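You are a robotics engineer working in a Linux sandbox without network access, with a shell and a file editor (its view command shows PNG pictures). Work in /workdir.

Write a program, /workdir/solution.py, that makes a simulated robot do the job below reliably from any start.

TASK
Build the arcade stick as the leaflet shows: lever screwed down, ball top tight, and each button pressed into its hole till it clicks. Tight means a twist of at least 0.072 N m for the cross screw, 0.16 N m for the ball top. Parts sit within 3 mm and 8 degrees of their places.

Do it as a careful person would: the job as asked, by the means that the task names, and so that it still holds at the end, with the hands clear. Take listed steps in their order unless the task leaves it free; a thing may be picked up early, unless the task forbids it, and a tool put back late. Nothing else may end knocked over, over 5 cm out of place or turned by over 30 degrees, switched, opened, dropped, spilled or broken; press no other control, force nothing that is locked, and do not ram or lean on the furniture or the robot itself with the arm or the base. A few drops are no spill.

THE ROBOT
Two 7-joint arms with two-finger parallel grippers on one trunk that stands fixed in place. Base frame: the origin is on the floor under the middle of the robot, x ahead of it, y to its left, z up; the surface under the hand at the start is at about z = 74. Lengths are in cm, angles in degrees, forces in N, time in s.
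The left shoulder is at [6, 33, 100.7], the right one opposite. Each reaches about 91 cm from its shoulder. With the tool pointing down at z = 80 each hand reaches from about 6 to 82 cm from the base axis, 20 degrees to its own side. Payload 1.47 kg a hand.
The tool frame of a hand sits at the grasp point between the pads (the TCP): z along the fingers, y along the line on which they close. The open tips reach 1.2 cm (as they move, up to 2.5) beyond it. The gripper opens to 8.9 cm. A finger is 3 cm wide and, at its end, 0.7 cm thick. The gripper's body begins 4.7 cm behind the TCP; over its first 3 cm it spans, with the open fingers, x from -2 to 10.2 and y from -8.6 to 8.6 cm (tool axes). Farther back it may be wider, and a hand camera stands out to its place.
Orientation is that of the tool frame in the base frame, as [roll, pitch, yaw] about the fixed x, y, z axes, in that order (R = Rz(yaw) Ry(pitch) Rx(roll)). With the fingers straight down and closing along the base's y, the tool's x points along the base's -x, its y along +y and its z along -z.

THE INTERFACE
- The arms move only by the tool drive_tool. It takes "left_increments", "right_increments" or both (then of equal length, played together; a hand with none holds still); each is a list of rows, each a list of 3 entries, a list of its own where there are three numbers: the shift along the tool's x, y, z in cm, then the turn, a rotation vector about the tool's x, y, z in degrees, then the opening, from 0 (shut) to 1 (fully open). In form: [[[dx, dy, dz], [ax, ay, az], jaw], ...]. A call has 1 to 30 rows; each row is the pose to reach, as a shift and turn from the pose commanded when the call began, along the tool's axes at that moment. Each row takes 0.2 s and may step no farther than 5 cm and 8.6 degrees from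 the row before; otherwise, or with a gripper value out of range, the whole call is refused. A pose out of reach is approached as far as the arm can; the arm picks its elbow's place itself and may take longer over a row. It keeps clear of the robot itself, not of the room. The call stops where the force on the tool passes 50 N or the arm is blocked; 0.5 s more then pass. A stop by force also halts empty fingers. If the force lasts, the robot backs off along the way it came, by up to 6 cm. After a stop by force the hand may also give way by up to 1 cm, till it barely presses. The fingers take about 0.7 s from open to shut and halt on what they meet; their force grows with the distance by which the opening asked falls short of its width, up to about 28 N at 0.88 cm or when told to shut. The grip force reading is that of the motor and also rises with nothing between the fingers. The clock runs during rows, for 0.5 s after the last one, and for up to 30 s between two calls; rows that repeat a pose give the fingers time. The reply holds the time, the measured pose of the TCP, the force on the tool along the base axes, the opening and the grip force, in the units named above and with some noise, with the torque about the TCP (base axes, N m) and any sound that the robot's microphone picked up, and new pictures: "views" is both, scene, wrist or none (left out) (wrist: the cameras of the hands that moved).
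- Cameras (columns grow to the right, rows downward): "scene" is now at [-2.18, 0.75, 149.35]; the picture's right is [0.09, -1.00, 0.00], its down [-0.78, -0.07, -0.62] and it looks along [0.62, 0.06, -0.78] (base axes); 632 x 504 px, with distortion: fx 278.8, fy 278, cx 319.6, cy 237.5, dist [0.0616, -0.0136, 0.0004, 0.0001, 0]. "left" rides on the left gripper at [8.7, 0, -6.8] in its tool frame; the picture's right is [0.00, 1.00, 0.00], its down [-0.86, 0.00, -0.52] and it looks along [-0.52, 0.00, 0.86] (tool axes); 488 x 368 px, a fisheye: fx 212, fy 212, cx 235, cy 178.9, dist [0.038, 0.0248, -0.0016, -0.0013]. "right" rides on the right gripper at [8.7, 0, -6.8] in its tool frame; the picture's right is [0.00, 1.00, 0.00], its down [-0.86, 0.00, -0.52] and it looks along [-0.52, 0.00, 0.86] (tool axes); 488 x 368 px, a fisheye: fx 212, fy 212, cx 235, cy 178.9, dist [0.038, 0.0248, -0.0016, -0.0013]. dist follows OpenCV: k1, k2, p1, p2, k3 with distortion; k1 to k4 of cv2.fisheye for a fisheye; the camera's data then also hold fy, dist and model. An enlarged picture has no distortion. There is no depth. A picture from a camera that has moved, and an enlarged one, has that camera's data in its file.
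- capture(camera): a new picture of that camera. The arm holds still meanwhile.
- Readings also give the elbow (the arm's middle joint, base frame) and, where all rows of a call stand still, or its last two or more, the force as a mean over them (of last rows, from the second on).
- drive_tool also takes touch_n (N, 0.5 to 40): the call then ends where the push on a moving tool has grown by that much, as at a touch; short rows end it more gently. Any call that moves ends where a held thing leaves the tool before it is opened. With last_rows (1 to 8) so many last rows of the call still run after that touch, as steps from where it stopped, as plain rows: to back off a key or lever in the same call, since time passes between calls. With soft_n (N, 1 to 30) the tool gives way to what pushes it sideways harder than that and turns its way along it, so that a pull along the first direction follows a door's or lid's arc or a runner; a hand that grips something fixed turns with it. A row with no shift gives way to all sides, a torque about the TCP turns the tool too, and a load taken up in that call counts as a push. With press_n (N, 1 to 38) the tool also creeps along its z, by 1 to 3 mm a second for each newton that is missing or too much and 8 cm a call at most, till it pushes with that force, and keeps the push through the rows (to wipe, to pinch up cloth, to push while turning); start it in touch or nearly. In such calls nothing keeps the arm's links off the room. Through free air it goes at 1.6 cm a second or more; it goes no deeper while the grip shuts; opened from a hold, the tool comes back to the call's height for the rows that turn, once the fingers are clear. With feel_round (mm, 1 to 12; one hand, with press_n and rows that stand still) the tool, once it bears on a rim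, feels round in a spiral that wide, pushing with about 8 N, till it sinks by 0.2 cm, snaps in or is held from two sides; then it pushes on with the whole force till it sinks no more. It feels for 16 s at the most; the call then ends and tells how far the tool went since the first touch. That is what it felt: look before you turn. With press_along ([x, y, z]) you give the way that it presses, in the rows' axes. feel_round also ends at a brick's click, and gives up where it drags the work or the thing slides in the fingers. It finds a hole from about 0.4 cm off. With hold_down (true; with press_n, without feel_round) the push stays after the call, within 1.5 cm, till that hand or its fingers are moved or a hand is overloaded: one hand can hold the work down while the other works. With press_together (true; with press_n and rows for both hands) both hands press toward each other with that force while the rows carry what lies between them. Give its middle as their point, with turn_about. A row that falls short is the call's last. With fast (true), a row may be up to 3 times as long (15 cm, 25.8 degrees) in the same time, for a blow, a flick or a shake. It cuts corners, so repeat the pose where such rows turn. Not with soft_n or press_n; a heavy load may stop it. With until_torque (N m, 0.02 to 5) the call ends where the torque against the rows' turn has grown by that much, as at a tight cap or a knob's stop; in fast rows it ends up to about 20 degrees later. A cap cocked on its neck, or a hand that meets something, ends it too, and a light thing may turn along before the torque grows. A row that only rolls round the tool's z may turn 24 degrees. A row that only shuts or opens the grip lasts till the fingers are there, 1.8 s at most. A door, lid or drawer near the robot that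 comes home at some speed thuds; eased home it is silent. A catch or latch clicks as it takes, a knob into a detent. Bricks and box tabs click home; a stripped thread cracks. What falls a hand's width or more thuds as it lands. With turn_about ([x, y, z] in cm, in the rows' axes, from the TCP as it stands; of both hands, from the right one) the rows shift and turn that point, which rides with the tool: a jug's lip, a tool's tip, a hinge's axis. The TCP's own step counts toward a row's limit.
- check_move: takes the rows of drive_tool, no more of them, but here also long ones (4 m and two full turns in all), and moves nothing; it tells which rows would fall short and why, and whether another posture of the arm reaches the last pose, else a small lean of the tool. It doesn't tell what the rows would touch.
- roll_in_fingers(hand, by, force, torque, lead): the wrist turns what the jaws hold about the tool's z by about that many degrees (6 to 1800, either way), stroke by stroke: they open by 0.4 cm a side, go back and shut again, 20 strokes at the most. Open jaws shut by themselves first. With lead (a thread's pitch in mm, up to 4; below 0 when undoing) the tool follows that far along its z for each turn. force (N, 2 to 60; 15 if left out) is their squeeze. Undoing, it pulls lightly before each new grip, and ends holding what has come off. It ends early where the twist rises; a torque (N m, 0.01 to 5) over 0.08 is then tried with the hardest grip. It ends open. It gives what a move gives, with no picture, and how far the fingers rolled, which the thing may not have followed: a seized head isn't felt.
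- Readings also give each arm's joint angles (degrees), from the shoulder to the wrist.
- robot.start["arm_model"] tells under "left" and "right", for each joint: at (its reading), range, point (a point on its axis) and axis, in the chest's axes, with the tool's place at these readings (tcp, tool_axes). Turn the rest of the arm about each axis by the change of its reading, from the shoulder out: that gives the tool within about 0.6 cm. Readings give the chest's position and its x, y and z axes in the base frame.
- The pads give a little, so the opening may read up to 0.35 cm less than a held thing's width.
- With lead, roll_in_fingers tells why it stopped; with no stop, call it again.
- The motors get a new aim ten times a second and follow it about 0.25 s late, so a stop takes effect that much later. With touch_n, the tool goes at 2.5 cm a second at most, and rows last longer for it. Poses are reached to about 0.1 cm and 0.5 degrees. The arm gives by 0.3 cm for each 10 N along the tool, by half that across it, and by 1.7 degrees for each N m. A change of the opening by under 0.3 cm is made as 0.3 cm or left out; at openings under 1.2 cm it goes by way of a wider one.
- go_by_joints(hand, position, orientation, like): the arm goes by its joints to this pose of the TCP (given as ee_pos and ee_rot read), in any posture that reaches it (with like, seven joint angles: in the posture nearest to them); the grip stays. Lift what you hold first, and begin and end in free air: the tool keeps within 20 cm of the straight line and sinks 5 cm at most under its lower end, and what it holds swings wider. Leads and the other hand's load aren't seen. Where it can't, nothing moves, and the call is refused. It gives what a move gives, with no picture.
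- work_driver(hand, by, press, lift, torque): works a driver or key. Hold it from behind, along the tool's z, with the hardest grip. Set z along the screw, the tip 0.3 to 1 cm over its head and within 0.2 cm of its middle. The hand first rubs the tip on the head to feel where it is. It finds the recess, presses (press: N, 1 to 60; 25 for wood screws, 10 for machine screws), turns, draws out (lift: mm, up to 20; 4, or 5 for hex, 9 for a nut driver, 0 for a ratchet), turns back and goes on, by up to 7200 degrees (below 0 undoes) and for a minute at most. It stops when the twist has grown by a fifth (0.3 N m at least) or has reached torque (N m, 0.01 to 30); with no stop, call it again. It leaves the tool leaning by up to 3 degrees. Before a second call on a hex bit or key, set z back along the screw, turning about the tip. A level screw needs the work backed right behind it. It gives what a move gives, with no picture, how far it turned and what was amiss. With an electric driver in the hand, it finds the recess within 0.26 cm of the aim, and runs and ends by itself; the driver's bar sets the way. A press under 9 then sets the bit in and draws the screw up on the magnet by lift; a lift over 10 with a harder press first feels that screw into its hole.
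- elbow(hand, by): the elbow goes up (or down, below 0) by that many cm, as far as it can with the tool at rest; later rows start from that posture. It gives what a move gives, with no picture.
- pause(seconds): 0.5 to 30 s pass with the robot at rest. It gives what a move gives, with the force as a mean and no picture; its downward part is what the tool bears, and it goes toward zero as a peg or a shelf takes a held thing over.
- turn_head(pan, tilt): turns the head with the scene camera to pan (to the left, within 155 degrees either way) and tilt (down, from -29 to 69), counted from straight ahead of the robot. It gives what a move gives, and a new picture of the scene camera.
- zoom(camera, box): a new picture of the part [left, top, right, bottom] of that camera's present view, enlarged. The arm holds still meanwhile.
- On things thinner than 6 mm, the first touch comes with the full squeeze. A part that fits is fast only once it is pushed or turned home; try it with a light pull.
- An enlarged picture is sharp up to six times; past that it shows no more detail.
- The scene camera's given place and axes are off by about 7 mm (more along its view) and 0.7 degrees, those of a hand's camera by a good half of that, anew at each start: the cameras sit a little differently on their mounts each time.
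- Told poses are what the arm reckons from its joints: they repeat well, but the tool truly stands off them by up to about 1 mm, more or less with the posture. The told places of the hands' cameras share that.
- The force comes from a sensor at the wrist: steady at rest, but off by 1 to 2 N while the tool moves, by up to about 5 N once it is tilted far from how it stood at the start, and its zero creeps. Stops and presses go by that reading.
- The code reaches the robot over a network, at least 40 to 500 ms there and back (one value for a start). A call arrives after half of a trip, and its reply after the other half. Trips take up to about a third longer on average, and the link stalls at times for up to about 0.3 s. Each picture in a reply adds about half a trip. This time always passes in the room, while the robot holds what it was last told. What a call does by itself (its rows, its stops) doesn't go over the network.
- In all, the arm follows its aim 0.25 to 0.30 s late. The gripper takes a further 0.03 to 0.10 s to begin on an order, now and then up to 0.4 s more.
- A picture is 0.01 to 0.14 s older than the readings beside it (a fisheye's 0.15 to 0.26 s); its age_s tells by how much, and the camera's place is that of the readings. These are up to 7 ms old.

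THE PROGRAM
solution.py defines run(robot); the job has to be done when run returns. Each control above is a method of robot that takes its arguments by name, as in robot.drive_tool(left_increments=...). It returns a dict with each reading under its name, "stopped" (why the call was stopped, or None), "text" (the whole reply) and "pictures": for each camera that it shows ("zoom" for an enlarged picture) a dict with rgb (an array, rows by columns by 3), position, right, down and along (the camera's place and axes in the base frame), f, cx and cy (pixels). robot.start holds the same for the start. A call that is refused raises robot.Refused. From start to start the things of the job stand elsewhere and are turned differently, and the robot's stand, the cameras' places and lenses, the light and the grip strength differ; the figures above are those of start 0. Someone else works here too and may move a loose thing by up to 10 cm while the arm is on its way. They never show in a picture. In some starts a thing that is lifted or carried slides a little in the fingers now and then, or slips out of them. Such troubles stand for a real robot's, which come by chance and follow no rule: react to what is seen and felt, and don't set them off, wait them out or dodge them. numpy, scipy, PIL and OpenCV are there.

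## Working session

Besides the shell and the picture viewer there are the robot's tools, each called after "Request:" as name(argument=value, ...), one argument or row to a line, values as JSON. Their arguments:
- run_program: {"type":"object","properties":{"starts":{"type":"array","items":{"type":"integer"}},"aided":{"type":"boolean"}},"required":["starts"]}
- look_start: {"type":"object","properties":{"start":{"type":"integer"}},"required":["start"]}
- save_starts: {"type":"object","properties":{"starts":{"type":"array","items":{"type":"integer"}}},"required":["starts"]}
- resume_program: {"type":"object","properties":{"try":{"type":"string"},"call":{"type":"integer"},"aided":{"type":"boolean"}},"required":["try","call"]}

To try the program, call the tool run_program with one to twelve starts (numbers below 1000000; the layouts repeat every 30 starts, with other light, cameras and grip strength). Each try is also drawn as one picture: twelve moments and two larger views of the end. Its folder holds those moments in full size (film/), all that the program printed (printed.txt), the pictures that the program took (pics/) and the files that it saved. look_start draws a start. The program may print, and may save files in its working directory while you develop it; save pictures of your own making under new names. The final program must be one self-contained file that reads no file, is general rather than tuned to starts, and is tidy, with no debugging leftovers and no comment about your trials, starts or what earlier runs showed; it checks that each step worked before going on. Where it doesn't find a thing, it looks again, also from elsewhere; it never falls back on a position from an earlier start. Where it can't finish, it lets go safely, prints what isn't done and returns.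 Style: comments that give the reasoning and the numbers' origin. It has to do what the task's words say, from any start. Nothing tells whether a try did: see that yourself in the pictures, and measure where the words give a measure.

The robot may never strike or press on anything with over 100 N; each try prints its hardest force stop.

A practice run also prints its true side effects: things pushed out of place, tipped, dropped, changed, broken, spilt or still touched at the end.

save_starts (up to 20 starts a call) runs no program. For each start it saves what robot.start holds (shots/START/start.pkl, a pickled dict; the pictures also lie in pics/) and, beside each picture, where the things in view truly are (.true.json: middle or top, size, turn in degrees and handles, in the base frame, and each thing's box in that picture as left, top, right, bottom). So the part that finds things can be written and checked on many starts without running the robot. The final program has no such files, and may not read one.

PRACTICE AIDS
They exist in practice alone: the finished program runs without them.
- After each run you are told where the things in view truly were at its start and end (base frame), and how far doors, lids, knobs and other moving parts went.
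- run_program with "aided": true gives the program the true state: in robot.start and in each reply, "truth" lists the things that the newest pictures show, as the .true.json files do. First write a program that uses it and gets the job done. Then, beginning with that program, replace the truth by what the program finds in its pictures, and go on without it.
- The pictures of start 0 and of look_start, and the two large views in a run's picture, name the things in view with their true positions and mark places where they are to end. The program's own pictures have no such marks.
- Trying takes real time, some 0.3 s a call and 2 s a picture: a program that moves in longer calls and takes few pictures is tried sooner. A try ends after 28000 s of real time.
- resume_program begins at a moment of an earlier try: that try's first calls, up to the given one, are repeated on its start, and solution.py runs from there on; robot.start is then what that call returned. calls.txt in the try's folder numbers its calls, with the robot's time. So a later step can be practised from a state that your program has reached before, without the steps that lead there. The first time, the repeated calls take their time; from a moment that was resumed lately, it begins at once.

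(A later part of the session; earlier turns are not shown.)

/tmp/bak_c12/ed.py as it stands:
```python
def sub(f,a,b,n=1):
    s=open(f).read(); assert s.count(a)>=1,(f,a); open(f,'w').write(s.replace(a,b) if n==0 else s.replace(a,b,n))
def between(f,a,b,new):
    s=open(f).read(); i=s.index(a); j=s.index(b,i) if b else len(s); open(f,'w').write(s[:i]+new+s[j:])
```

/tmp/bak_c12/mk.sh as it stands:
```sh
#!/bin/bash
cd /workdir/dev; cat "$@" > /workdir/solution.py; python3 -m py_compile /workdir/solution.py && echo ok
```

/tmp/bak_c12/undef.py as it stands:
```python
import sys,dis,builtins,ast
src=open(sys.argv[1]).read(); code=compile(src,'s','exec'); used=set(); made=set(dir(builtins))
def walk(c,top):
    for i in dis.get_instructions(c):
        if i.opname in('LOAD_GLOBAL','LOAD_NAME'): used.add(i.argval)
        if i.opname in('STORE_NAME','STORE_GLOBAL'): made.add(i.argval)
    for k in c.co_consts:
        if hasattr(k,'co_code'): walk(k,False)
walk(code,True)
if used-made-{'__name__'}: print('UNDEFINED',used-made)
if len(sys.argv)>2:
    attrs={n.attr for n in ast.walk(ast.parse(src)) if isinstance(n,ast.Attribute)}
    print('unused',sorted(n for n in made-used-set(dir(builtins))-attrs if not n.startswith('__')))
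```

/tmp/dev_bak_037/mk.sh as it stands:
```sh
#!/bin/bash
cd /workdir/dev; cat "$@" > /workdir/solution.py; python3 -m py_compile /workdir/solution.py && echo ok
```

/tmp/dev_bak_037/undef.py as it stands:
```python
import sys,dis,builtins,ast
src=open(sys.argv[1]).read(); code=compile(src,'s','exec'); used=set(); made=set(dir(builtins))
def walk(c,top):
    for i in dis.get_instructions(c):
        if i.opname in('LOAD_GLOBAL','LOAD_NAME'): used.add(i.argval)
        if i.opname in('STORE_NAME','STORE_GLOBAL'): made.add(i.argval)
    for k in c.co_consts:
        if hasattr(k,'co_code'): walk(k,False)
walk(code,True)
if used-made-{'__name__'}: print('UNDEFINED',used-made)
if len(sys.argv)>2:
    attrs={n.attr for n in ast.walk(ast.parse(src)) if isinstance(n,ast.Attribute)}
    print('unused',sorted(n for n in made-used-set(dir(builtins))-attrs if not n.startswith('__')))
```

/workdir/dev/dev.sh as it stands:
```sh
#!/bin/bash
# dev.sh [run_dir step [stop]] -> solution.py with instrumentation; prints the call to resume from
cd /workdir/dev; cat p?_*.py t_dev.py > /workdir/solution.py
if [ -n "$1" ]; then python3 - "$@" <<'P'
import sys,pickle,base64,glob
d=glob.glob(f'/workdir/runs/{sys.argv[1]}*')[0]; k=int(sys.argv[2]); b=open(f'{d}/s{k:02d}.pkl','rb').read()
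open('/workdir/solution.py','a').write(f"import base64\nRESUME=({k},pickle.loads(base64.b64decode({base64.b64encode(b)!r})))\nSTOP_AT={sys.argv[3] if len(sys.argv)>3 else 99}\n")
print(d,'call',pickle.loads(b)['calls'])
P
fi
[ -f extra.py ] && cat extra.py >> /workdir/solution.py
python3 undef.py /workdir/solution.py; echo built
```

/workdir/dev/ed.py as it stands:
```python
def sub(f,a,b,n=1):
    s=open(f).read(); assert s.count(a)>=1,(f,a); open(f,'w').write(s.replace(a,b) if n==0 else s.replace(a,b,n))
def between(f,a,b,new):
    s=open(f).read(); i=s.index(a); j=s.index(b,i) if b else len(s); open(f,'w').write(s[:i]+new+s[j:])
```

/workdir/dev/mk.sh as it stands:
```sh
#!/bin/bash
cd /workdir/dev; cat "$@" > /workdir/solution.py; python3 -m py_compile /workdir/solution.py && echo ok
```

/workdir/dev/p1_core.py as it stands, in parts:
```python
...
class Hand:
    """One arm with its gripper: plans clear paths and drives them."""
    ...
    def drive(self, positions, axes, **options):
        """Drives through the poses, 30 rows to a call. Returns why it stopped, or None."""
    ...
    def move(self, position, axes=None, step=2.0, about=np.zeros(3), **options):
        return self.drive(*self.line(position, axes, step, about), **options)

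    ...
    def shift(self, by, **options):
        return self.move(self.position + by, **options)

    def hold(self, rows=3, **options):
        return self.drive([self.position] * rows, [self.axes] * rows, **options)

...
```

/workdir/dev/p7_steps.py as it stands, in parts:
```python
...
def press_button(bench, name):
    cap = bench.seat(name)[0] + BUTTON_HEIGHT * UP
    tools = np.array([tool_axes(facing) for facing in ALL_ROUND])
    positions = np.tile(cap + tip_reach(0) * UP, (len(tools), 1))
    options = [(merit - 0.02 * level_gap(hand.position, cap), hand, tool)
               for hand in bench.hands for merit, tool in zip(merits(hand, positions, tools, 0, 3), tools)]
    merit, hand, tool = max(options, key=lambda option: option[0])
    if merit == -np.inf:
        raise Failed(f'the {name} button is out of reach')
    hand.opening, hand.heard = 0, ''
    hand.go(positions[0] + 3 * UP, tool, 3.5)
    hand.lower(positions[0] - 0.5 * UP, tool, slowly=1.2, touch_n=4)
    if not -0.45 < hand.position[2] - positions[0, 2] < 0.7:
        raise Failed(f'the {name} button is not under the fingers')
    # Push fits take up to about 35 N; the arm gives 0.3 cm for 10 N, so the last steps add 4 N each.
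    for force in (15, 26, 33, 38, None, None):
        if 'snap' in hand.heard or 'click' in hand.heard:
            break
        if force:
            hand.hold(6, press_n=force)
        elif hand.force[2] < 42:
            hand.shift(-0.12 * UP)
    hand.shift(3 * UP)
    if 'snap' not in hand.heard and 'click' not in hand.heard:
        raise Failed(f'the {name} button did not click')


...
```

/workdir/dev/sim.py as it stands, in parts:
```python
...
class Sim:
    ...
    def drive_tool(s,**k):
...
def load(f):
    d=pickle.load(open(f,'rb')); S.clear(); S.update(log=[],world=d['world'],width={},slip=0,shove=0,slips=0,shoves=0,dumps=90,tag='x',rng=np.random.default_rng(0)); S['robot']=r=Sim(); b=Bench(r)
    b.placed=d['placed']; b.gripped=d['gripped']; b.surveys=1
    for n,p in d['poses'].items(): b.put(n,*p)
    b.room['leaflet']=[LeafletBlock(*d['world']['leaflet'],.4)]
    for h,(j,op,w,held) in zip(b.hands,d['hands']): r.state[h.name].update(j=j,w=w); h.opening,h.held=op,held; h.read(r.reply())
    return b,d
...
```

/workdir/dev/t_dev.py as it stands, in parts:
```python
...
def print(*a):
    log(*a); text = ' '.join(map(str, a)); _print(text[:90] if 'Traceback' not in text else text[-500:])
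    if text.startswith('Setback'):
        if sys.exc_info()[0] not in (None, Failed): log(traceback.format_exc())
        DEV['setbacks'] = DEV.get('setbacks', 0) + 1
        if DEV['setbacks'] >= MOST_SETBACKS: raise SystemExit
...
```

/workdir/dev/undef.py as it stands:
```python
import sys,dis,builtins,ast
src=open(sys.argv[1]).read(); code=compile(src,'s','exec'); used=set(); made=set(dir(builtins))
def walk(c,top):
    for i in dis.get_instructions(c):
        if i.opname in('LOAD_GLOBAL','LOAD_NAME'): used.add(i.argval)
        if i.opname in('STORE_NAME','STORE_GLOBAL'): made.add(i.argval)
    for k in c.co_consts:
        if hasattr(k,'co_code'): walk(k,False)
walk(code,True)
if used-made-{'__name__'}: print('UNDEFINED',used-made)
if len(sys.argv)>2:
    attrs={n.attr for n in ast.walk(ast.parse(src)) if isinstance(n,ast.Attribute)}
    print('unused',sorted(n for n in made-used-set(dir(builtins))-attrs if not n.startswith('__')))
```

Request:
resume_program(
  try="063_start406",
  call=503,
  aided=true,
)

```text
start 406: the program ran to its end; ended at 984 s after 8 calls; force stops 0; side effects: none; picture: runs/064_start406/film.png
truly, at the start (base frame, cm): arcade stick case middle [62.5, -2.0, 76.6], turned -90.0 degrees; joystick lever middle [55.4, 19.1, 77.7], turned -178.0 degrees; dust washer middle [81.9, 23.8, 76.9], turned -53.0 degrees; ball top middle [72.7, 39.1, 75.7], turned 21.0 degrees; pink push button middle [62.0, -24.6, 75.6], turned -2.0 degrees; white push button middle [66.4, -34.4, 75.6], turned 131.0 degrees; green push button middle [42.8, 0.1, 75.6], turned -41.0 degrees; blue push button middle [46.6, 10.5, 75.6], turned 169.0 degrees; red push button middle [75.5, -31.2, 75.6], turned -147.0 degrees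; grey push button middle [42.3, -18.9, 75.6], turned -45.0 degrees; orange push button middle [76.7, 4.0, 75.6], turned -12.0 degrees; yellow push button middle [46.7, -33.0, 75.6], turned 73.0 degrees; electric cross screwdriver middle [56.8, 35.9, 89.9], turned -117.0 degrees; way bar (green end pushed in: it drives in; red: o middle [56.4, 36.1, 84.8], slid to 0.5 (shut -0.5, open 0.5); electric cross screwdriver shaft middle [56.9, 35.8, 79.5], turned to -0.0 degrees (shut 0.0, open 360.0); tool block middle [56.9, 35.8, 77.5], turned -117.0 degrees
truly, at the end (base frame, cm): arcade stick case middle [59.6, -1.3, 76.6], turned -87.0 degrees; joystick lever middle [59.2, 6.8, 79.9], turned -87.0 degrees; dust washer middle [59.2, 6.8, 80.0], turned -72.0 degrees; cross screw middle [62.6, 7.0, 79.0], turned 51.0 degrees; cross screw middle [55.9, 6.5, 79.0], turned -57.0 degrees; ball top middle [59.2, 6.8, 84.3], turned -2.0 degrees; pink push button middle [62.0, -24.6, 75.6], turned -2.0 degrees; white push button middle [66.2, -3.9, 78.4], turned 169.0 degrees; green push button middle [42.8, 0.1, 75.6], turned -41.0 degrees; blue push button middle [36.0, -9.0, 75.6], turned 145.0 degrees; red push button middle [75.5, -31.2, 75.6], turned -147.0 degrees; grey push button middle [66.5, -8.4, 78.4], turned 26.0 degrees; orange push button middle [76.7, 4.0, 75.6], turned -12.0 degrees; yellow push button middle [46.7, -33.0, 75.6], turned 73.0 degrees; arcade stick leaflet middle [92.9, -12.6, 87.3], turned -96.0 degrees; electric cross screwdriver middle [56.9, 36.0, 89.9], turned -117.0 degrees
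truly, parts that move: way bar (green end pushed in: it drives in; red: o slides from -5 (shut) to 5 (open) mm: 5 at the start, 5 to 5 on the way, 5 at the end; electric cross screwdriver shaft turns from 0 (shut) to 360 (open) degrees: -0 at the start, -4804.5 to -0 on the way, -4804.5 at the end
start z 82.51 xy [66.53, -8.53] F [-0.1, -0.2, 0.5] heard None stopped stopped in row 15 (right hand): the force on the tool changed by as much as was asked; the commanded pose now lies on the row's line, as far along as the tool got
press 15 z 82.49 xy [66.56, -8.5] F [-5.8, -2.6, 14.9] heard None stopped None
press 26 z 82.47 xy [66.56, -8.5] F [-11.9, -5.4, 25.0] heard None stopped None
press 33 z 82.46 xy [66.57, -8.5] F [-18.9, -8.0, 34.4] heard None stopped None
press 38 z 82.43 xy [66.56, -8.46] F [-21.4, -9.1, 38.7] heard None stopped None
clock: 979.1
left_ee_pos: [27.93, 46.75, 108.05]
left_ee_rot: [179.8, 0.0, 32.0]
left_force: [-0.3, 0.5, -0.2]
left_mean force: [-0.24, 0.51, -0.21]
left_wrist_torque: [-0.1, -0.07, -0.02]
left_width: 4.97
left_finger_force: 0.0
left_joint angles: [-39.5, -42.9, 4.7, 134.1, 3.4, 88.7, -4.1]
left_elbow: [-6.22, 22.39, 125.71]
right_ee_pos: [66.56, -8.46, 82.43]
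right_ee_rot: [180.0, -0.3, 14.7]
right_force: [-21.4, -9.1, 38.7]
right_mean force: [-20.25, -8.81, 37.57]
right_wrist_torque: [-0.23, 0.58, 0.0]
right_width: 0.0
right_finger_force: 22.2
right_joint angles: [12.7, 45.6, 13.7, 75.7, -11.3, 59.8, 13.3]
right_elbow: [29.59, -26.39, 117.61]
right joints allow a turn about the tool's z of: [180.0, -210.0]
chest position: [-0.12, -0.02, 100.69]
chest axes: [[1.0, 0.0, 0.0014], [0.0, 1.0, 0.0001], [-0.0014, -0.0001, 1.0]]
head pan, tilt: [-11.2, 41.0]
step 0 z 82.43 xy [66.56, -8.46] F [-20.7, -9.4, 40.0] heard None stopped None
step 1 z 82.42 xy [66.56, -8.46] F [-21.3, -9.6, 41.1] heard None stopped None
step 2 z 82.35 xy [66.55, -8.46] F [-21.8, -10.0, 41.4] heard snap stopped None
up z 82.41 xy [66.5, -8.61] F [-0.1, 0.0, -0.3] heard None stopped None
```

```bash
cd /workdir; ls -la dev/tested_063.py.txt; md5sum dev/tested_063.py.txt; cat > solution.py <<'EOF'
import numpy as np
from scipy.spatial.transform import Rotation
def run(robot):
    def show(tag, r):
        print(tag, 'z', round(r['right_ee_pos'][2], 3), 'xy', [round(v, 2) for v in r['right_ee_pos'][:2]], 'F', r['right_force'], 'heard', r.get('heard'), 'stopped', r['stopped'])
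    def local(r, v):
        return (np.array(v) @ Rotation.from_euler('xyz', r['right_ee_rot'], degrees=True).as_matrix()).tolist()
    r = robot.start
    for f in (15, 26, 33, 38):
        s = local(r, 0.015 * np.array(r['right_force']) * [1, 1, 0])
        r = robot.drive_tool(right_increments=[[s, [0, 0, 0], 0]] * 6, press_n=f)
        show(f'press {f}', r)
        if r.get('heard'):
            break
    for k in range(6):
        if r.get('heard') or r['right_force'][2] > 45:
            break
        s = local(r, 0.015 * np.array(r['right_force']) * [1, 1, 0] + [0, 0, -0.15])
        r = robot.drive_tool(right_increments=[[s, [0, 0, 0], 0]])
        show(f'step {k}', r)
    r = robot.drive_tool(right_increments=[[[0, 0, -1.5], [0, 0, 0], 0], [[0, 0, -3], [0, 0, 0], 0]])
    show('up', r)
EOF
```

```text
-rw-r--r-- 1 agent agent 140892 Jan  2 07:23 dev/tested_063.py.txt
ae8639bffa575f10879c3cbb2bf1d7f9  dev/tested_063.py.txt
```

Request:
resume_program(
  try="063_start406",
  call=503,
  aided=true,
)

```text
start 406: the program ran to its end; ended at 981 s after 5 calls; force stops 0; side effects: none; picture: runs/065_start406/film.png
truly, at the start (base frame, cm): arcade stick case middle [62.5, -2.0, 76.6], turned -90.0 degrees; joystick lever middle [55.4, 19.1, 77.7], turned -178.0 degrees; dust washer middle [81.9, 23.8, 76.9], turned -53.0 degrees; ball top middle [72.7, 39.1, 75.7], turned 21.0 degrees; pink push button middle [62.0, -24.6, 75.6], turned -2.0 degrees; white push button middle [66.4, -34.4, 75.6], turned 131.0 degrees; green push button middle [42.8, 0.1, 75.6], turned -41.0 degrees; blue push button middle [46.6, 10.5, 75.6], turned 169.0 degrees; red push button middle [75.5, -31.2, 75.6], turned -147.0 degrees; grey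 push button middle [42.3, -18.9, 75.6], turned -45.0 degrees; orange push button middle [76.7, 4.0, 75.6], turned -12.0 degrees; yellow push button middle [46.7, -33.0, 75.6], turned 73.0 degrees; electric cross screwdriver middle [56.8, 35.9, 89.9], turned -117.0 degrees; way bar (green end pushed in: it drives in; red: o middle [56.4, 36.1, 84.8], slid to 0.5 (shut -0.5, open 0.5); electric cross screwdriver shaft middle [56.9, 35.8, 79.5], turned to -0.0 degrees (shut 0.0, open 360.0); tool block middle [56.9, 35.8, 77.5], turned -117.0 degrees
truly, at the end (base frame, cm): arcade stick case middle [59.6, -1.3, 76.6], turned -87.0 degrees; joystick lever middle [59.2, 6.8, 79.9], turned -87.0 degrees; dust washer middle [59.2, 6.8, 80.0], turned -72.0 degrees; cross screw middle [62.6, 7.0, 79.0], turned 51.0 degrees; cross screw middle [55.9, 6.5, 79.0], turned -57.0 degrees; ball top middle [59.2, 6.8, 84.3], turned -2.0 degrees; pink push button middle [62.0, -24.6, 75.6], turned -2.0 degrees; white push button middle [66.2, -4.0, 78.4], turned 169.0 degrees; green push button middle [42.8, 0.1, 75.6], turned -41.0 degrees; blue push button middle [36.0, -9.0, 75.6], turned 145.0 degrees; red push button middle [75.5, -31.2, 75.6], turned -147.0 degrees; grey push button middle [66.5, -8.4, 78.4], turned 26.0 degrees; orange push button middle [76.7, 4.0, 75.6], turned -12.0 degrees; yellow push button middle [46.7, -33.0, 75.6], turned 73.0 degrees; arcade stick leaflet middle [92.9, -12.6, 87.3], turned -96.0 degrees; electric cross screwdriver middle [56.9, 36.0, 89.9], turned -117.0 degrees
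truly, parts that move: way bar (green end pushed in: it drives in; red: o slides from -5 (shut) to 5 (open) mm: 5 at the start, 5 to 5 on the way, 5 at the end; electric cross screwdriver shaft turns from 0 (shut) to 360 (open) degrees: -0 at the start, -4804.5 to -0 on the way, -4804.5 at the end
press 15 z 82.49 xy [66.56, -8.5] F [-5.8, -2.6, 14.9] heard None stopped None
press 26 z 82.47 xy [66.56, -8.5] F [-12.7, -5.8, 26.6] heard None stopped None
press 33 z 82.46 xy [66.55, -8.5] F [-11.1, -4.7, 33.0] heard None stopped None
press 38 z 82.34 xy [66.49, -8.49] F [-11.4, -4.5, 37.5] heard snap stopped None
up z 82.4 xy [66.01, -8.7] F [-0.1, 0.3, 0.3] heard None stopped None
```

```bash
cd /workdir; cp dev/tested_063.py.txt solution.py; md5sum solution.py
```

```text
ae8639bffa575f10879c3cbb2bf1d7f9  solution.py
```

```bash
cd /workdir/dev; python3 - <<'EOF'
from ed import sub
sub('p7_steps.py', """    # Push fits take up to about 35 N; the arm gives 0.3 cm for 10 N, so the last steps add 4 N each.
    for force in (15, 26, 33, 38, None, None):
        if 'snap' in hand.heard or 'click' in hand.heard:
            break
        if force:
            hand.hold(6, press_n=force)
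        elif hand.force[2] < 42:
            hand.shift(-0.12 * UP)
""", """    # Push fits take up to about 35 N, and more under a sideways load. Beyond the 38 N that can be asked for,
    # it goes on by steps that add 4 N at most (the arm gives 0.3 cm for 10 N), short of the stop at 50 N.
    for force in (15, 26, 33, 38, *[None] * 6):
        if 'snap' in hand.heard or 'click' in hand.heard:
            break
        # An arm that presses down also pushes sideways, so it eases off by what that bends it: 0.15 cm for 10 N.
        eased = hand.position + 0.015 * hand.force * [1, 1, 0]
        if force:
            hand.drive([eased] * 6, [hand.axes] * 6, press_n=force)
        elif np.linalg.norm(hand.force) < 46:
            hand.move(eased - 0.12 * UP)
""")
EOF
cat > extra.py <<'EOF'

_drive_plain = Hand.drive
def _drive_logged(self, positions, axes, **options):
    out = _drive_plain(self, positions, axes, **options)
    if self.force[2] > 20:
        open('press.txt', 'a').write(f"{self.name} {options} xy {self.position.round(2)} F {self.force} {self.heard} {out}\n")
    return out
Hand.drive = _drive_logged
EOF
./dev.sh
```

```text
built
```

Request:
run_program(
  starts=[406,409],
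  aided=true,
)

```text
start 406: the program ran to its end; ended at 1718 s after 938 calls; force stops 0; side effects: none; picture: runs/066_start406/film.png
truly, at the start (base frame, cm): arcade stick case middle [62.5, -2.0, 76.6], turned -90.0 degrees; joystick lever middle [55.4, 19.1, 77.7], turned -178.0 degrees; dust washer middle [81.9, 23.8, 76.9], turned -53.0 degrees; ball top middle [72.7, 39.1, 75.7], turned 21.0 degrees; pink push button middle [62.0, -24.6, 75.6], turned -2.0 degrees; white push button middle [66.4, -34.4, 75.6], turned 131.0 degrees; green push button middle [42.8, 0.1, 75.6], turned -41.0 degrees; blue push button middle [46.6, 10.5, 75.6], turned 169.0 degrees; red push button middle [75.5, -31.2, 75.6], turned -147.0 degrees; grey push button middle [42.3, -18.9, 75.6], turned -45.0 degrees; orange push button middle [76.7, 4.0, 75.6], turned -12.0 degrees; yellow push button middle [46.7, -33.0, 75.6], turned 73.0 degrees; electric cross screwdriver middle [56.8, 35.9, 89.9], turned -117.0 degrees; way bar (green end pushed in: it drives in; red: o middle [56.4, 36.1, 84.8], slid to 0.5 (shut -0.5, open 0.5); electric cross screwdriver shaft middle [56.9, 35.8, 79.5], turned to -0.0 degrees (shut 0.0, open 360.0); tool block middle [56.9, 35.8, 77.5], turned -117.0 degrees
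truly, at the end (base frame, cm): arcade stick case middle [59.5, -1.2, 76.6], turned -87.0 degrees; joystick lever middle [59.2, 7.0, 79.9], turned -87.0 degrees; dust washer middle [59.2, 7.0, 80.0], turned -79.0 degrees; cross screw middle [62.6, 7.1, 79.0], turned 52.0 degrees; ball top middle [59.2, 7.0, 84.3], turned -3.0 degrees; pink push button middle [57.1, -10.9, 78.4], turned 7.0 degrees; white push button middle [66.0, -3.8, 78.4], turned 170.0 degrees; green push button middle [61.5, -11.1, 78.4], turned -7.0 degrees; blue push button middle [55.5, -2.5, 78.4], turned 104.0 degrees; red push button middle [59.9, -2.9, 78.4], turned -84.0 degrees; grey push button middle [66.2, -8.3, 78.4], turned 15.0 degrees; orange push button middle [56.9, -6.7, 78.4], turned 3.0 degrees; yellow push button middle [61.3, -6.9, 78.4], turned 32.0 degrees; electric cross screwdriver middle [57.0, 35.6, 89.9], turned -117.0 degrees; way bar (green end pushed in: it drives in; red: o middle [56.4, 35.9, 84.9], slid to 0.5 (shut -0.5, open 0.5); electric cross screwdriver shaft middle [56.8, 35.8, 79.5], turned to -4745.4 degrees (shut 0.0, open 360.0)
truly, parts that move: way bar (green end pushed in: it drives in; red: o slides from -5 (shut) to 5 (open) mm: 5 at the start, 5 to 5 on the way, 5 at the end; electric cross screwdriver shaft turns from 0 (shut) to 360 (open) degrees: -0 at the start, -4745.4 to -0 on the way, -4745.4 at the end
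Setback: the lever is not where it was.
Setback: the second screw has slipped out of the fingers.
The arcade stick is built.

start 409: the program ran to its end; ended at 3969 s after 2422 calls; force stops 0; side effects: none; picture: runs/066_start409/film.png
truly, at the start (base frame, cm): arcade stick case middle [52.3, 1.4, 76.6], turned -4.0 degrees; joystick lever middle [47.5, 23.2, 77.7], turned -131.0 degrees; dust washer middle [73.4, 23.7, 76.9], turned -93.0 degrees; ball top middle [58.3, 24.0, 75.7], turned -116.0 degrees; pink push button middle [42.1, -24.4, 75.6], turned 55.0 degrees; white push button middle [48.6, -21.2, 75.6], turned 164.0 degrees; green push button middle [57.3, -24.6, 75.6], turned -113.0 degrees; blue push button middle [61.4, -13.2, 75.6], turned 32.0 degrees; red push button middle [65.2, -21.3, 75.6], turned 89.0 degrees; grey push button middle [61.5, -30.5, 75.6], turned -75.0 degrees; orange push button middle [78.5, -32.6, 75.6], turned -156.0 degrees; yellow push button middle [68.1, -15.3, 75.6], turned 45.0 degrees; electric cross screwdriver middle [58.4, 35.0, 89.9], turned -99.0 degrees; way bar (green end pushed in: it drives in; red: o middle [58.0, 35.1, 84.8], slid to 0.5 (shut -0.5, open 0.5); electric cross screwdriver shaft middle [58.5, 35.0, 79.5], turned to -0.0 degrees (shut 0.0, open 360.0); tool block middle [58.5, 35.0, 77.5], turned -99.0 degrees
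truly, at the end (base frame, cm): arcade stick case middle [52.3, 1.4, 76.6], turned -4.0 degrees; joystick lever middle [44.2, 2.1, 79.9], turned 176.0 degrees; dust washer middle [44.2, 2.1, 80.0], turned -97.0 degrees; ball top middle [44.2, 2.1, 84.3], turned 2.0 degrees; pink push button middle [61.7, -2.0, 78.4], turned 68.0 degrees; white push button middle [55.7, 7.6, 78.4], turned -167.0 degrees; green push button middle [62.4, 2.3, 78.4], turned -104.0 degrees; blue push button middle [53.2, -2.6, 78.4], turned 26.0 degrees; red push button middle [54.1, 1.7, 78.4], turned 103.0 degrees; grey push button middle [60.2, 7.3, 78.4], turned -50.0 degrees; orange push button middle [57.5, -1.7, 78.4], turned -98.0 degrees; yellow push button middle [58.2, 2.6, 78.4], turned 68.0 degrees; electric cross screwdriver middle [58.7, 34.8, 89.9], turned -99.0 degrees; way bar (green end pushed in: it drives in; red: o middle [58.1, 35.0, 84.9], slid to 0.5 (shut -0.5, open 0.5); electric cross screwdriver shaft middle [58.6, 35.0, 79.5], turned to -4655.3 degrees (shut 0.0, open 360.0); tool block middle [58.5, 35.0, 77.5], turned -99.0 degrees
truly, parts that move: way bar (green end pushed in: it drives in; red: o slides from -5 (shut) to 5 (open) mm: 5 at the start, 5 to 5 on the way, 5 at the end; electric cross screwdriver shaft turns from 0 (shut) to 360 (open) degrees: -0 at the start, -4655.3 to -0 on the way, -4655.3 at the end
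Setback: the ball is not where it was.
Setback: the ball cannot be carried to its place.
Setback: the ball would not go in.
Setback: the ball would not go in.
Setback: the ball would not go in.
Setback: the ball would not go in.
Setback: the ball would not go in.
The arcade stick is built.
```

```bash
cd /workdir/dev; rm extra.py; ./mk.sh p?_*.py; python3 undef.py /workdir/solution.py 1; awk 'length($0)>120' /workdir/solution.py | wc -l; diff tested_063.py.txt ../solution.py; cd ..; for d in runs/066_*; do echo $d; cat $d/press.txt | grep -E "snap|\{\}|stop" | cut -c1-140; done
```

```text
ok
unused ['run']
0
2519,2520c2519,2521
<     # Push fits take up to about 35 N; the arm gives 0.3 cm for 10 N, so the last steps add 4 N each.
<     for force in (15, 26, 33, 38, None, None):
---
>     # Push fits take up to about 35 N, and more under a sideways load. Beyond the 38 N that can be asked for,
>     # it goes on by steps that add 4 N at most (the arm gives 0.3 cm for 10 N), short of the stop at 50 N.
>     for force in (15, 26, 33, 38, *[None] * 6):
2522a2524,2525
>         # An arm that presses down also pushes sideways, so it eases off by what that bends it: 0.15 cm for 10 N.
>         eased = hand.position + 0.015 * hand.force * [1, 1, 0]
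2524,2526c2527,2529
<             hand.hold(6, press_n=force)
<         elif hand.force[2] < 42:
<             hand.shift(-0.12 * UP)
---
>             hand.drive([eased] * 6, [hand.axes] * 6, press_n=force)
>         elif np.linalg.norm(hand.force) < 46:
>             hand.move(eased - 0.12 * UP)
runs/066_start406
right {'press_n': 38} xy [66.17 -8.42 82.34] F [-12.6  -5.7  38. ] snap None
right {'press_n': 33} xy [60.08 -2.91 82.37] F [-9.5 -6.2 32.2] snap None
right {'press_n': 33} xy [61.38 -6.86 82.36] F [-10.   -5.6  32.3] snap None
right {'press_n': 33} xy [55.58 -2.63 82.35] F [-11.   -8.2  32.6] snap None
right {'press_n': 26} xy [56.89 -6.69 82.34] F [-10.3  -6.6  25.9] snap None
right {'press_n': 33} xy [ 57.21 -10.95  82.38] F [-10.4  -6.   31.8] snap None
runs/066_start409
right {'press_n': 33} xy [55.79  7.64 82.35] F [-9.2 -8.1 31.8] snap None
right {'press_n': 33} xy [60.29  7.31 82.36] F [-9.7 -7.7 33.5] snap None
right {'press_n': 26} xy [54.2   1.76 82.34] F [-9.3 -6.4 27.2] snap None
right {'press_n': 38} xy [58.26  2.71 82.35] F [-9.2 -6.6 38.1] snap None
```

```bash
cd /workdir; grep -n -E "ball|Setback|circle|STEP" runs/066_start409/log.txt | grep -v "held ball" | cut -c1-190 | sed -n 8,130p
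```

```text
43:[269 496s] STEP drive_screw second screw (real 517)
47:[283 532s] STEP put_driver_back (real 559)
51:[299 564s] STEP put_washer_on washer (real 592)
59:[325 607s] STEP screw_ball_on ball (real 647)
60:[329 613s]  sight l ball #38 q 0.15 err [0.69 9.14 0.03] tilt 0.0/157
61:[329 613s]  circle None err [-0.62  8.54  0.01] tilt 0.0/157 0
62:[329 613s] Setback: the ball is not where it was.
66:[426 772s]  on case ball []
67:[437 799s]  inspect ball [58.94 15.39 75.66] True #41 q 0.92 err [-0.01  0.06  0.15] tilt 0.0/157
69:[441 804s]  sight l ball #42 q 0.85 err [0.02 0.07 0.11] tilt 0.0/157
70:[445 811s]  sight l ball #43 q 0.90 err [-0.01  0.06  0.07] tilt 0.0/157
71:[449 820s]  sight l ball #44 q 1.00 err [ 0.09 -0.08  0.09] tilt 0.0/157
72:[449 820s]  circle True err [ 0.09 -0.08  0.09] tilt 156.0/157 -153
73:[454 836s]  sight l ball #45 q 0.96 err [-0.01  0.03  0.15] tilt 156.0/157
74:[457 842s]  grip ball l lean -10 reach 55 w 3.45 at [58.57 15.26 77.66]
77:[467 864s]  sight l ball #46 q 1.00 err [ 0.07  0.15 -0.04] tilt 85.0/84
78:[471 872s]  sight l ball #47 q 0.90 err [-0.05  0.09  0.01] tilt 85.0/84
79:[475 880s]  sight l ball #48 q 1.00 err [-0.01  0.02  0.02] tilt 85.0/84
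80:[475 880s]  circle True err [-0.01  0.02  0.02] tilt 87.0/84 -102
81:[479 892s]  sight l ball #49 q 0.79 err [ 0.02  0.02 -0.01] tilt 87.0/84
82:[482 898s]  grip ball l lean 45 reach 37 w 3.45 at [41.59 22.57 77.09]
84:[483 900s] Setback: the ball cannot be carried to its place.
90:[586 1070s]  on case ball []
91:[597 1096s]  inspect ball [42.1  23.99 75.66] True #52 q 0.96 err [-0.02 -0.07  0.07] tilt 0.0/84
93:[601 1106s]  sight l ball #53 q 0.98 err [ 0.   -0.08  0.  ] tilt 0.0/84
94:[605 1114s]  sight l ball #54 q 0.96 err [ 0.02 -0.05  0.01] tilt 0.0/84
95:[609 1122s]  sight l ball #55 q 0.98 err [ 0.   -0.05  0.01] tilt 0.0/84
96:[609 1122s]  circle True err [ 0.   -0.05  0.01] tilt 0.0/84 0
97:[613 1130s]  sight l ball #56 q 0.88 err [-0.04 -0.02 -0.02] tilt 0.0/84
98:[616 1137s]  grip ball l lean 0 reach 37 w 3.35 at [42.08 23.9  77.21]
137:[774 1336s]  sight r ball #81 q 0.96 err [-0.02 -0.02 -0.05] tilt 0.0/84
138:[777 1343s]  grip ball r lean -40 reach 67 w 3.41 at [40.78 24.21 77.17]
141:[783 1359s] Setback: the ball would not go in.
145:  File "solution.py", line 2486, in screw_ball_on
146:    hand = grip_ball_on_shaft(bench)
147:  File "solution.py", line 2475, in grip_ball_on_shaft
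148:    hand = fit_part(bench, 'ball', Mating(-BALL_FLAT, 0.7, 0.28, up=2, back=3), SHAFT_TOP)
154:<run_path>.WouldNotGoIn: the ball would not go in
159:[880 1512s]  on case ball []
160:[891 1538s]  inspect ball [42.01 24.06 75.66] True #84 q 0.98 err [0.   0.06 0.06] tilt 0.0/44
162:[895 1548s]  sight l ball #85 q 0.90 err [ 0.06  0.03 -0.01] tilt 0.0/44
163:[899 1556s]  sight l ball #86 q 0.96 err [-0.02  0.08 -0.01] tilt 0.0/44
164:[903 1564s]  sight l ball #87 q 0.92 err [ 0.05 -0.04 -0.02] tilt 0.0/44
165:[903 1564s]  circle True err [ 0.05 -0.04 -0.02] tilt 0.0/44 0
166:[907 1571s]  sight l ball #88 q 1.00 err [-0.    0.05 -0.01] tilt 0.0/44
167:[910 1577s]  grip ball l lean 0 reach 37 w 3.28 at [41.94 24.07 77.2 ]
206:[1069 1767s]  sight r ball #113 q 0.98 err [-0.08 -0.01 -0.11] tilt 0.0/44
207:[1072 1773s]  grip ball r lean 45 reach 67 w 3.31 at [40.62 24.27 76.94]
210:[1078 1788s] Setback: the ball would not go in.
214:  File "solution.py", line 2486, in screw_ball_on
215:    hand = grip_ball_on_shaft(bench)
216:  File "solution.py", line 2475, in grip_ball_on_shaft
217:    hand = fit_part(bench, 'ball', Mating(-BALL_FLAT, 0.7, 0.28, up=2, back=3), SHAFT_TOP)
223:<run_path>.WouldNotGoIn: the ball would not go in
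228:[1175 1941s]  on case ball []
229:[1183 1960s]  inspect ball [ 35.95 -14.67  75.66] True #116 q 0.96 err [-0.06  0.01 -0.01] tilt 0.0/44
231:[1187 1969s]  sight r ball #117 q 0.94 err [-0.05  0.04 -0.06] tilt 0.0/44
232:[1191 1977s]  sight r ball #118 q 0.88 err [-0.12  0.02 -0.06] tilt 0.0/44
233:[1195 1986s]  sight r ball #119 q 0.98 err [ 0.11 -0.02 -0.09] tilt 0.0/44
234:[1195 1986s]  circle True err [ 0.11 -0.02 -0.09] tilt 0.0/44 0
235:[1199 1994s]  sight r ball #120 q 0.85 err [-0.05  0.   -0.04] tilt 0.0/44
236:[1202 2001s]  grip ball r lean 0 reach 35 w 3.35 at [ 35.91 -14.72  77.19]
275:[1357 2177s]  sight r ball #145 q 0.83 err [-0.1  -0.09 -0.06] tilt 0.0/44
276:[1360 2183s]  grip ball r lean 45 reach 44 w 3.31 at [ 49.66 -36.05  76.98]
279:[1366 2197s] Setback: the ball would not go in.
283:  File "solution.py", line 2486, in screw_ball_on
284:    hand = grip_ball_on_shaft(bench)
285:  File "solution.py", line 2475, in grip_ball_on_shaft
286:    hand = fit_part(bench, 'ball', Mating(-BALL_FLAT, 0.7, 0.28, up=2, back=3), SHAFT_TOP)
292:<run_path>.WouldNotGoIn: the ball would not go in
297:[1463 2350s]  on case ball []
298:[1471 2368s]  inspect ball [ 51.03 -36.27  75.66] True #148 q 0.88 err [-0.06  0.01  0.1 ] tilt 0.0/118
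300:[1475 2373s]  sight r ball #149 q 0.83 err [-0.07 -0.02  0.  ] tilt 0.0/118
301:[1479 2382s]  sight r ball #150 q 0.96 err [-0.02 -0.02 -0.01] tilt 0.0/118
302:[1483 2390s]  sight r ball #151 q 0.92 err [-0.01 -0.02 -0.03] tilt 0.0/118
303:[1483 2390s]  circle True err [-0.01 -0.02 -0.03] tilt 120.0/118 -45
304:[1487 2403s]  sight r ball #152 q 0.90 err [-0.08 -0.   -0.01] tilt 120.0/118
305:[1490 2409s]  grip ball r lean 0 reach 45 w 3.45 at [ 51.05 -36.36  77.45]
308:[1504 2445s]  sight l ball #153 q 0.98 err [ 0.03 -0.08 -0.01] tilt 85.0/84
309:[1508 2453s]  sight l ball #154 q 0.96 err [ 0.01 -0.09  0.01] tilt 85.0/84
310:[1512 2461s]  sight l ball #155 q 0.88 err [ 0.03 -0.13  0.  ] tilt 85.0/84
311:[1512 2461s]  circle True err [ 0.03 -0.13  0.  ] tilt 0.0/84 0
312:[1517 2472s]  sight l ball #156 q 0.92 err [ 0.01 -0.08  0.02] tilt 0.0/84
313:[1520 2478s]  grip ball l lean 0 reach 37 w 3.45 at [42.12 24.06 77.23]
352:[1679 2671s]  sight r ball #181 q 0.98 err [ 0.    0.01 -0.06] tilt 0.0/84
353:[1682 2677s]  grip ball r lean -40 reach 67 w 3.45 at [40.71 24.22 77.16]
356:[1688 2693s] Setback: the ball would not go in.
360:  File "solution.py", line 2486, in screw_ball_on
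361:    hand = grip_ball_on_shaft(bench)
362:  File "solution.py", line 2475, in grip_ball_on_shaft
363:    hand = fit_part(bench, 'ball', Mating(-BALL_FLAT, 0.7, 0.28, up=2, back=3), SHAFT_TOP)
369:<run_path>.WouldNotGoIn: the ball would not go in
374:[1785 2848s]  on case ball []
375:[1796 2872s]  inspect ball [42.4  24.69 75.66] True #184 q 0.98 err [ 0.01 -0.    0.06] tilt 0.0/44
377:[1800 2883s]  sight l ball #185 q 0.98 err [ 0.11  0.08 -0.03] tilt 0.0/44
378:[1804 2891s]  sight l ball #186 q 0.90 err [-0.05  0.04 -0.01] tilt 0.0/44
379:[1808 2899s]  sight l ball #187 q 0.98 err [ 0.03 -0.04  0.01] tilt 0.0/44
380:[1808 2899s]  circle True err [ 0.03 -0.04  0.01] tilt 0.0/44 0
381:[1814 2914s]  sight r ball #188 q 0.90 err [-0.01 -0.01 -0.05] tilt 0.0/44
382:[1817 2921s]  grip ball r lean 0 reach 68 w 3.41 at [42.4  24.69 77.07]
421:[1972 3098s]  sight r ball #213 q 0.92 err [-0.21 -0.1  -0.06] tilt 0.0/44
422:[1975 3104s]  grip ball r lean 45 reach 44 w 3.45 at [ 49.69 -35.9   76.97]
425:[1981 3118s] Setback: the ball would not go in.
429:  File "solution.py", line 2486, in screw_ball_on
430:    hand = grip_ball_on_shaft(bench)
431:  File "solution.py", line 2475, in grip_ball_on_shaft
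432:    hand = fit_part(bench, 'ball', Mating(-BALL_FLAT, 0.7, 0.28, up=2, back=3), SHAFT_TOP)
438:<run_path>.WouldNotGoIn: the ball would not go in
443:[2077 3264s]  on case ball []
444:[2085 3282s]  inspect ball [ 50.75 -36.    75.66] True #216 q 0.90 err [-0.13  0.    0.13] tilt 0.0/118
446:[2089 3287s]  sight r ball #217 q 0.88 err [-0.18 -0.05  0.03] tilt 0.0/118
447:[2093 3296s]  sight r ball #218 q 0.94 err [-0.11 -0.02  0.02] tilt 0.0/118
448:[2097 3304s]  sight r ball #219 q 0.94 err [-0.11  0.   -0.04] tilt 0.0/118
449:[2097 3304s]  circle True err [-0.11  0.   -0.04] tilt 120.0/118 -24
450:[2101 3314s]  sight r ball #220 q 1.00 err [-0.1  -0.01  0.01] tilt 120.0/118
451:[2104 3320s]  grip ball r lean 0 reach 45 w 3.45 at [ 50.82 -36.02  77.59]
454:[2114 3343s]  sight r ball #221 q 0.90 err [-0.04  0.   -0.03] tilt 85.0/87
455:[2118 3351s]  sight r ball #222 q 1.00 err [-0.15 -0.01 -0.04] tilt 85.0/87
456:[2122 3360s]  sight r ball #223 q 1.00 err [ 0.11 -0.05 -0.06] tilt 85.0/87
457:[2122 3360s]  circle True err [ 0.11 -0.05 -0.06] tilt 90.0/87 -174
458:[2130 3385s]  sight l ball #224 q 0.92 err [-0.03  0.03 -0.07] tilt 90.0/87
459:[2133 3390s]  grip ball l lean 50 reach 56 w 3.45 at [ 34.42 -15.07  76.88]
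462:[2143 3414s]  sight l ball #225 q 0.98 err [ 0.1   0.02 -0.01] tilt 0.0/0
```

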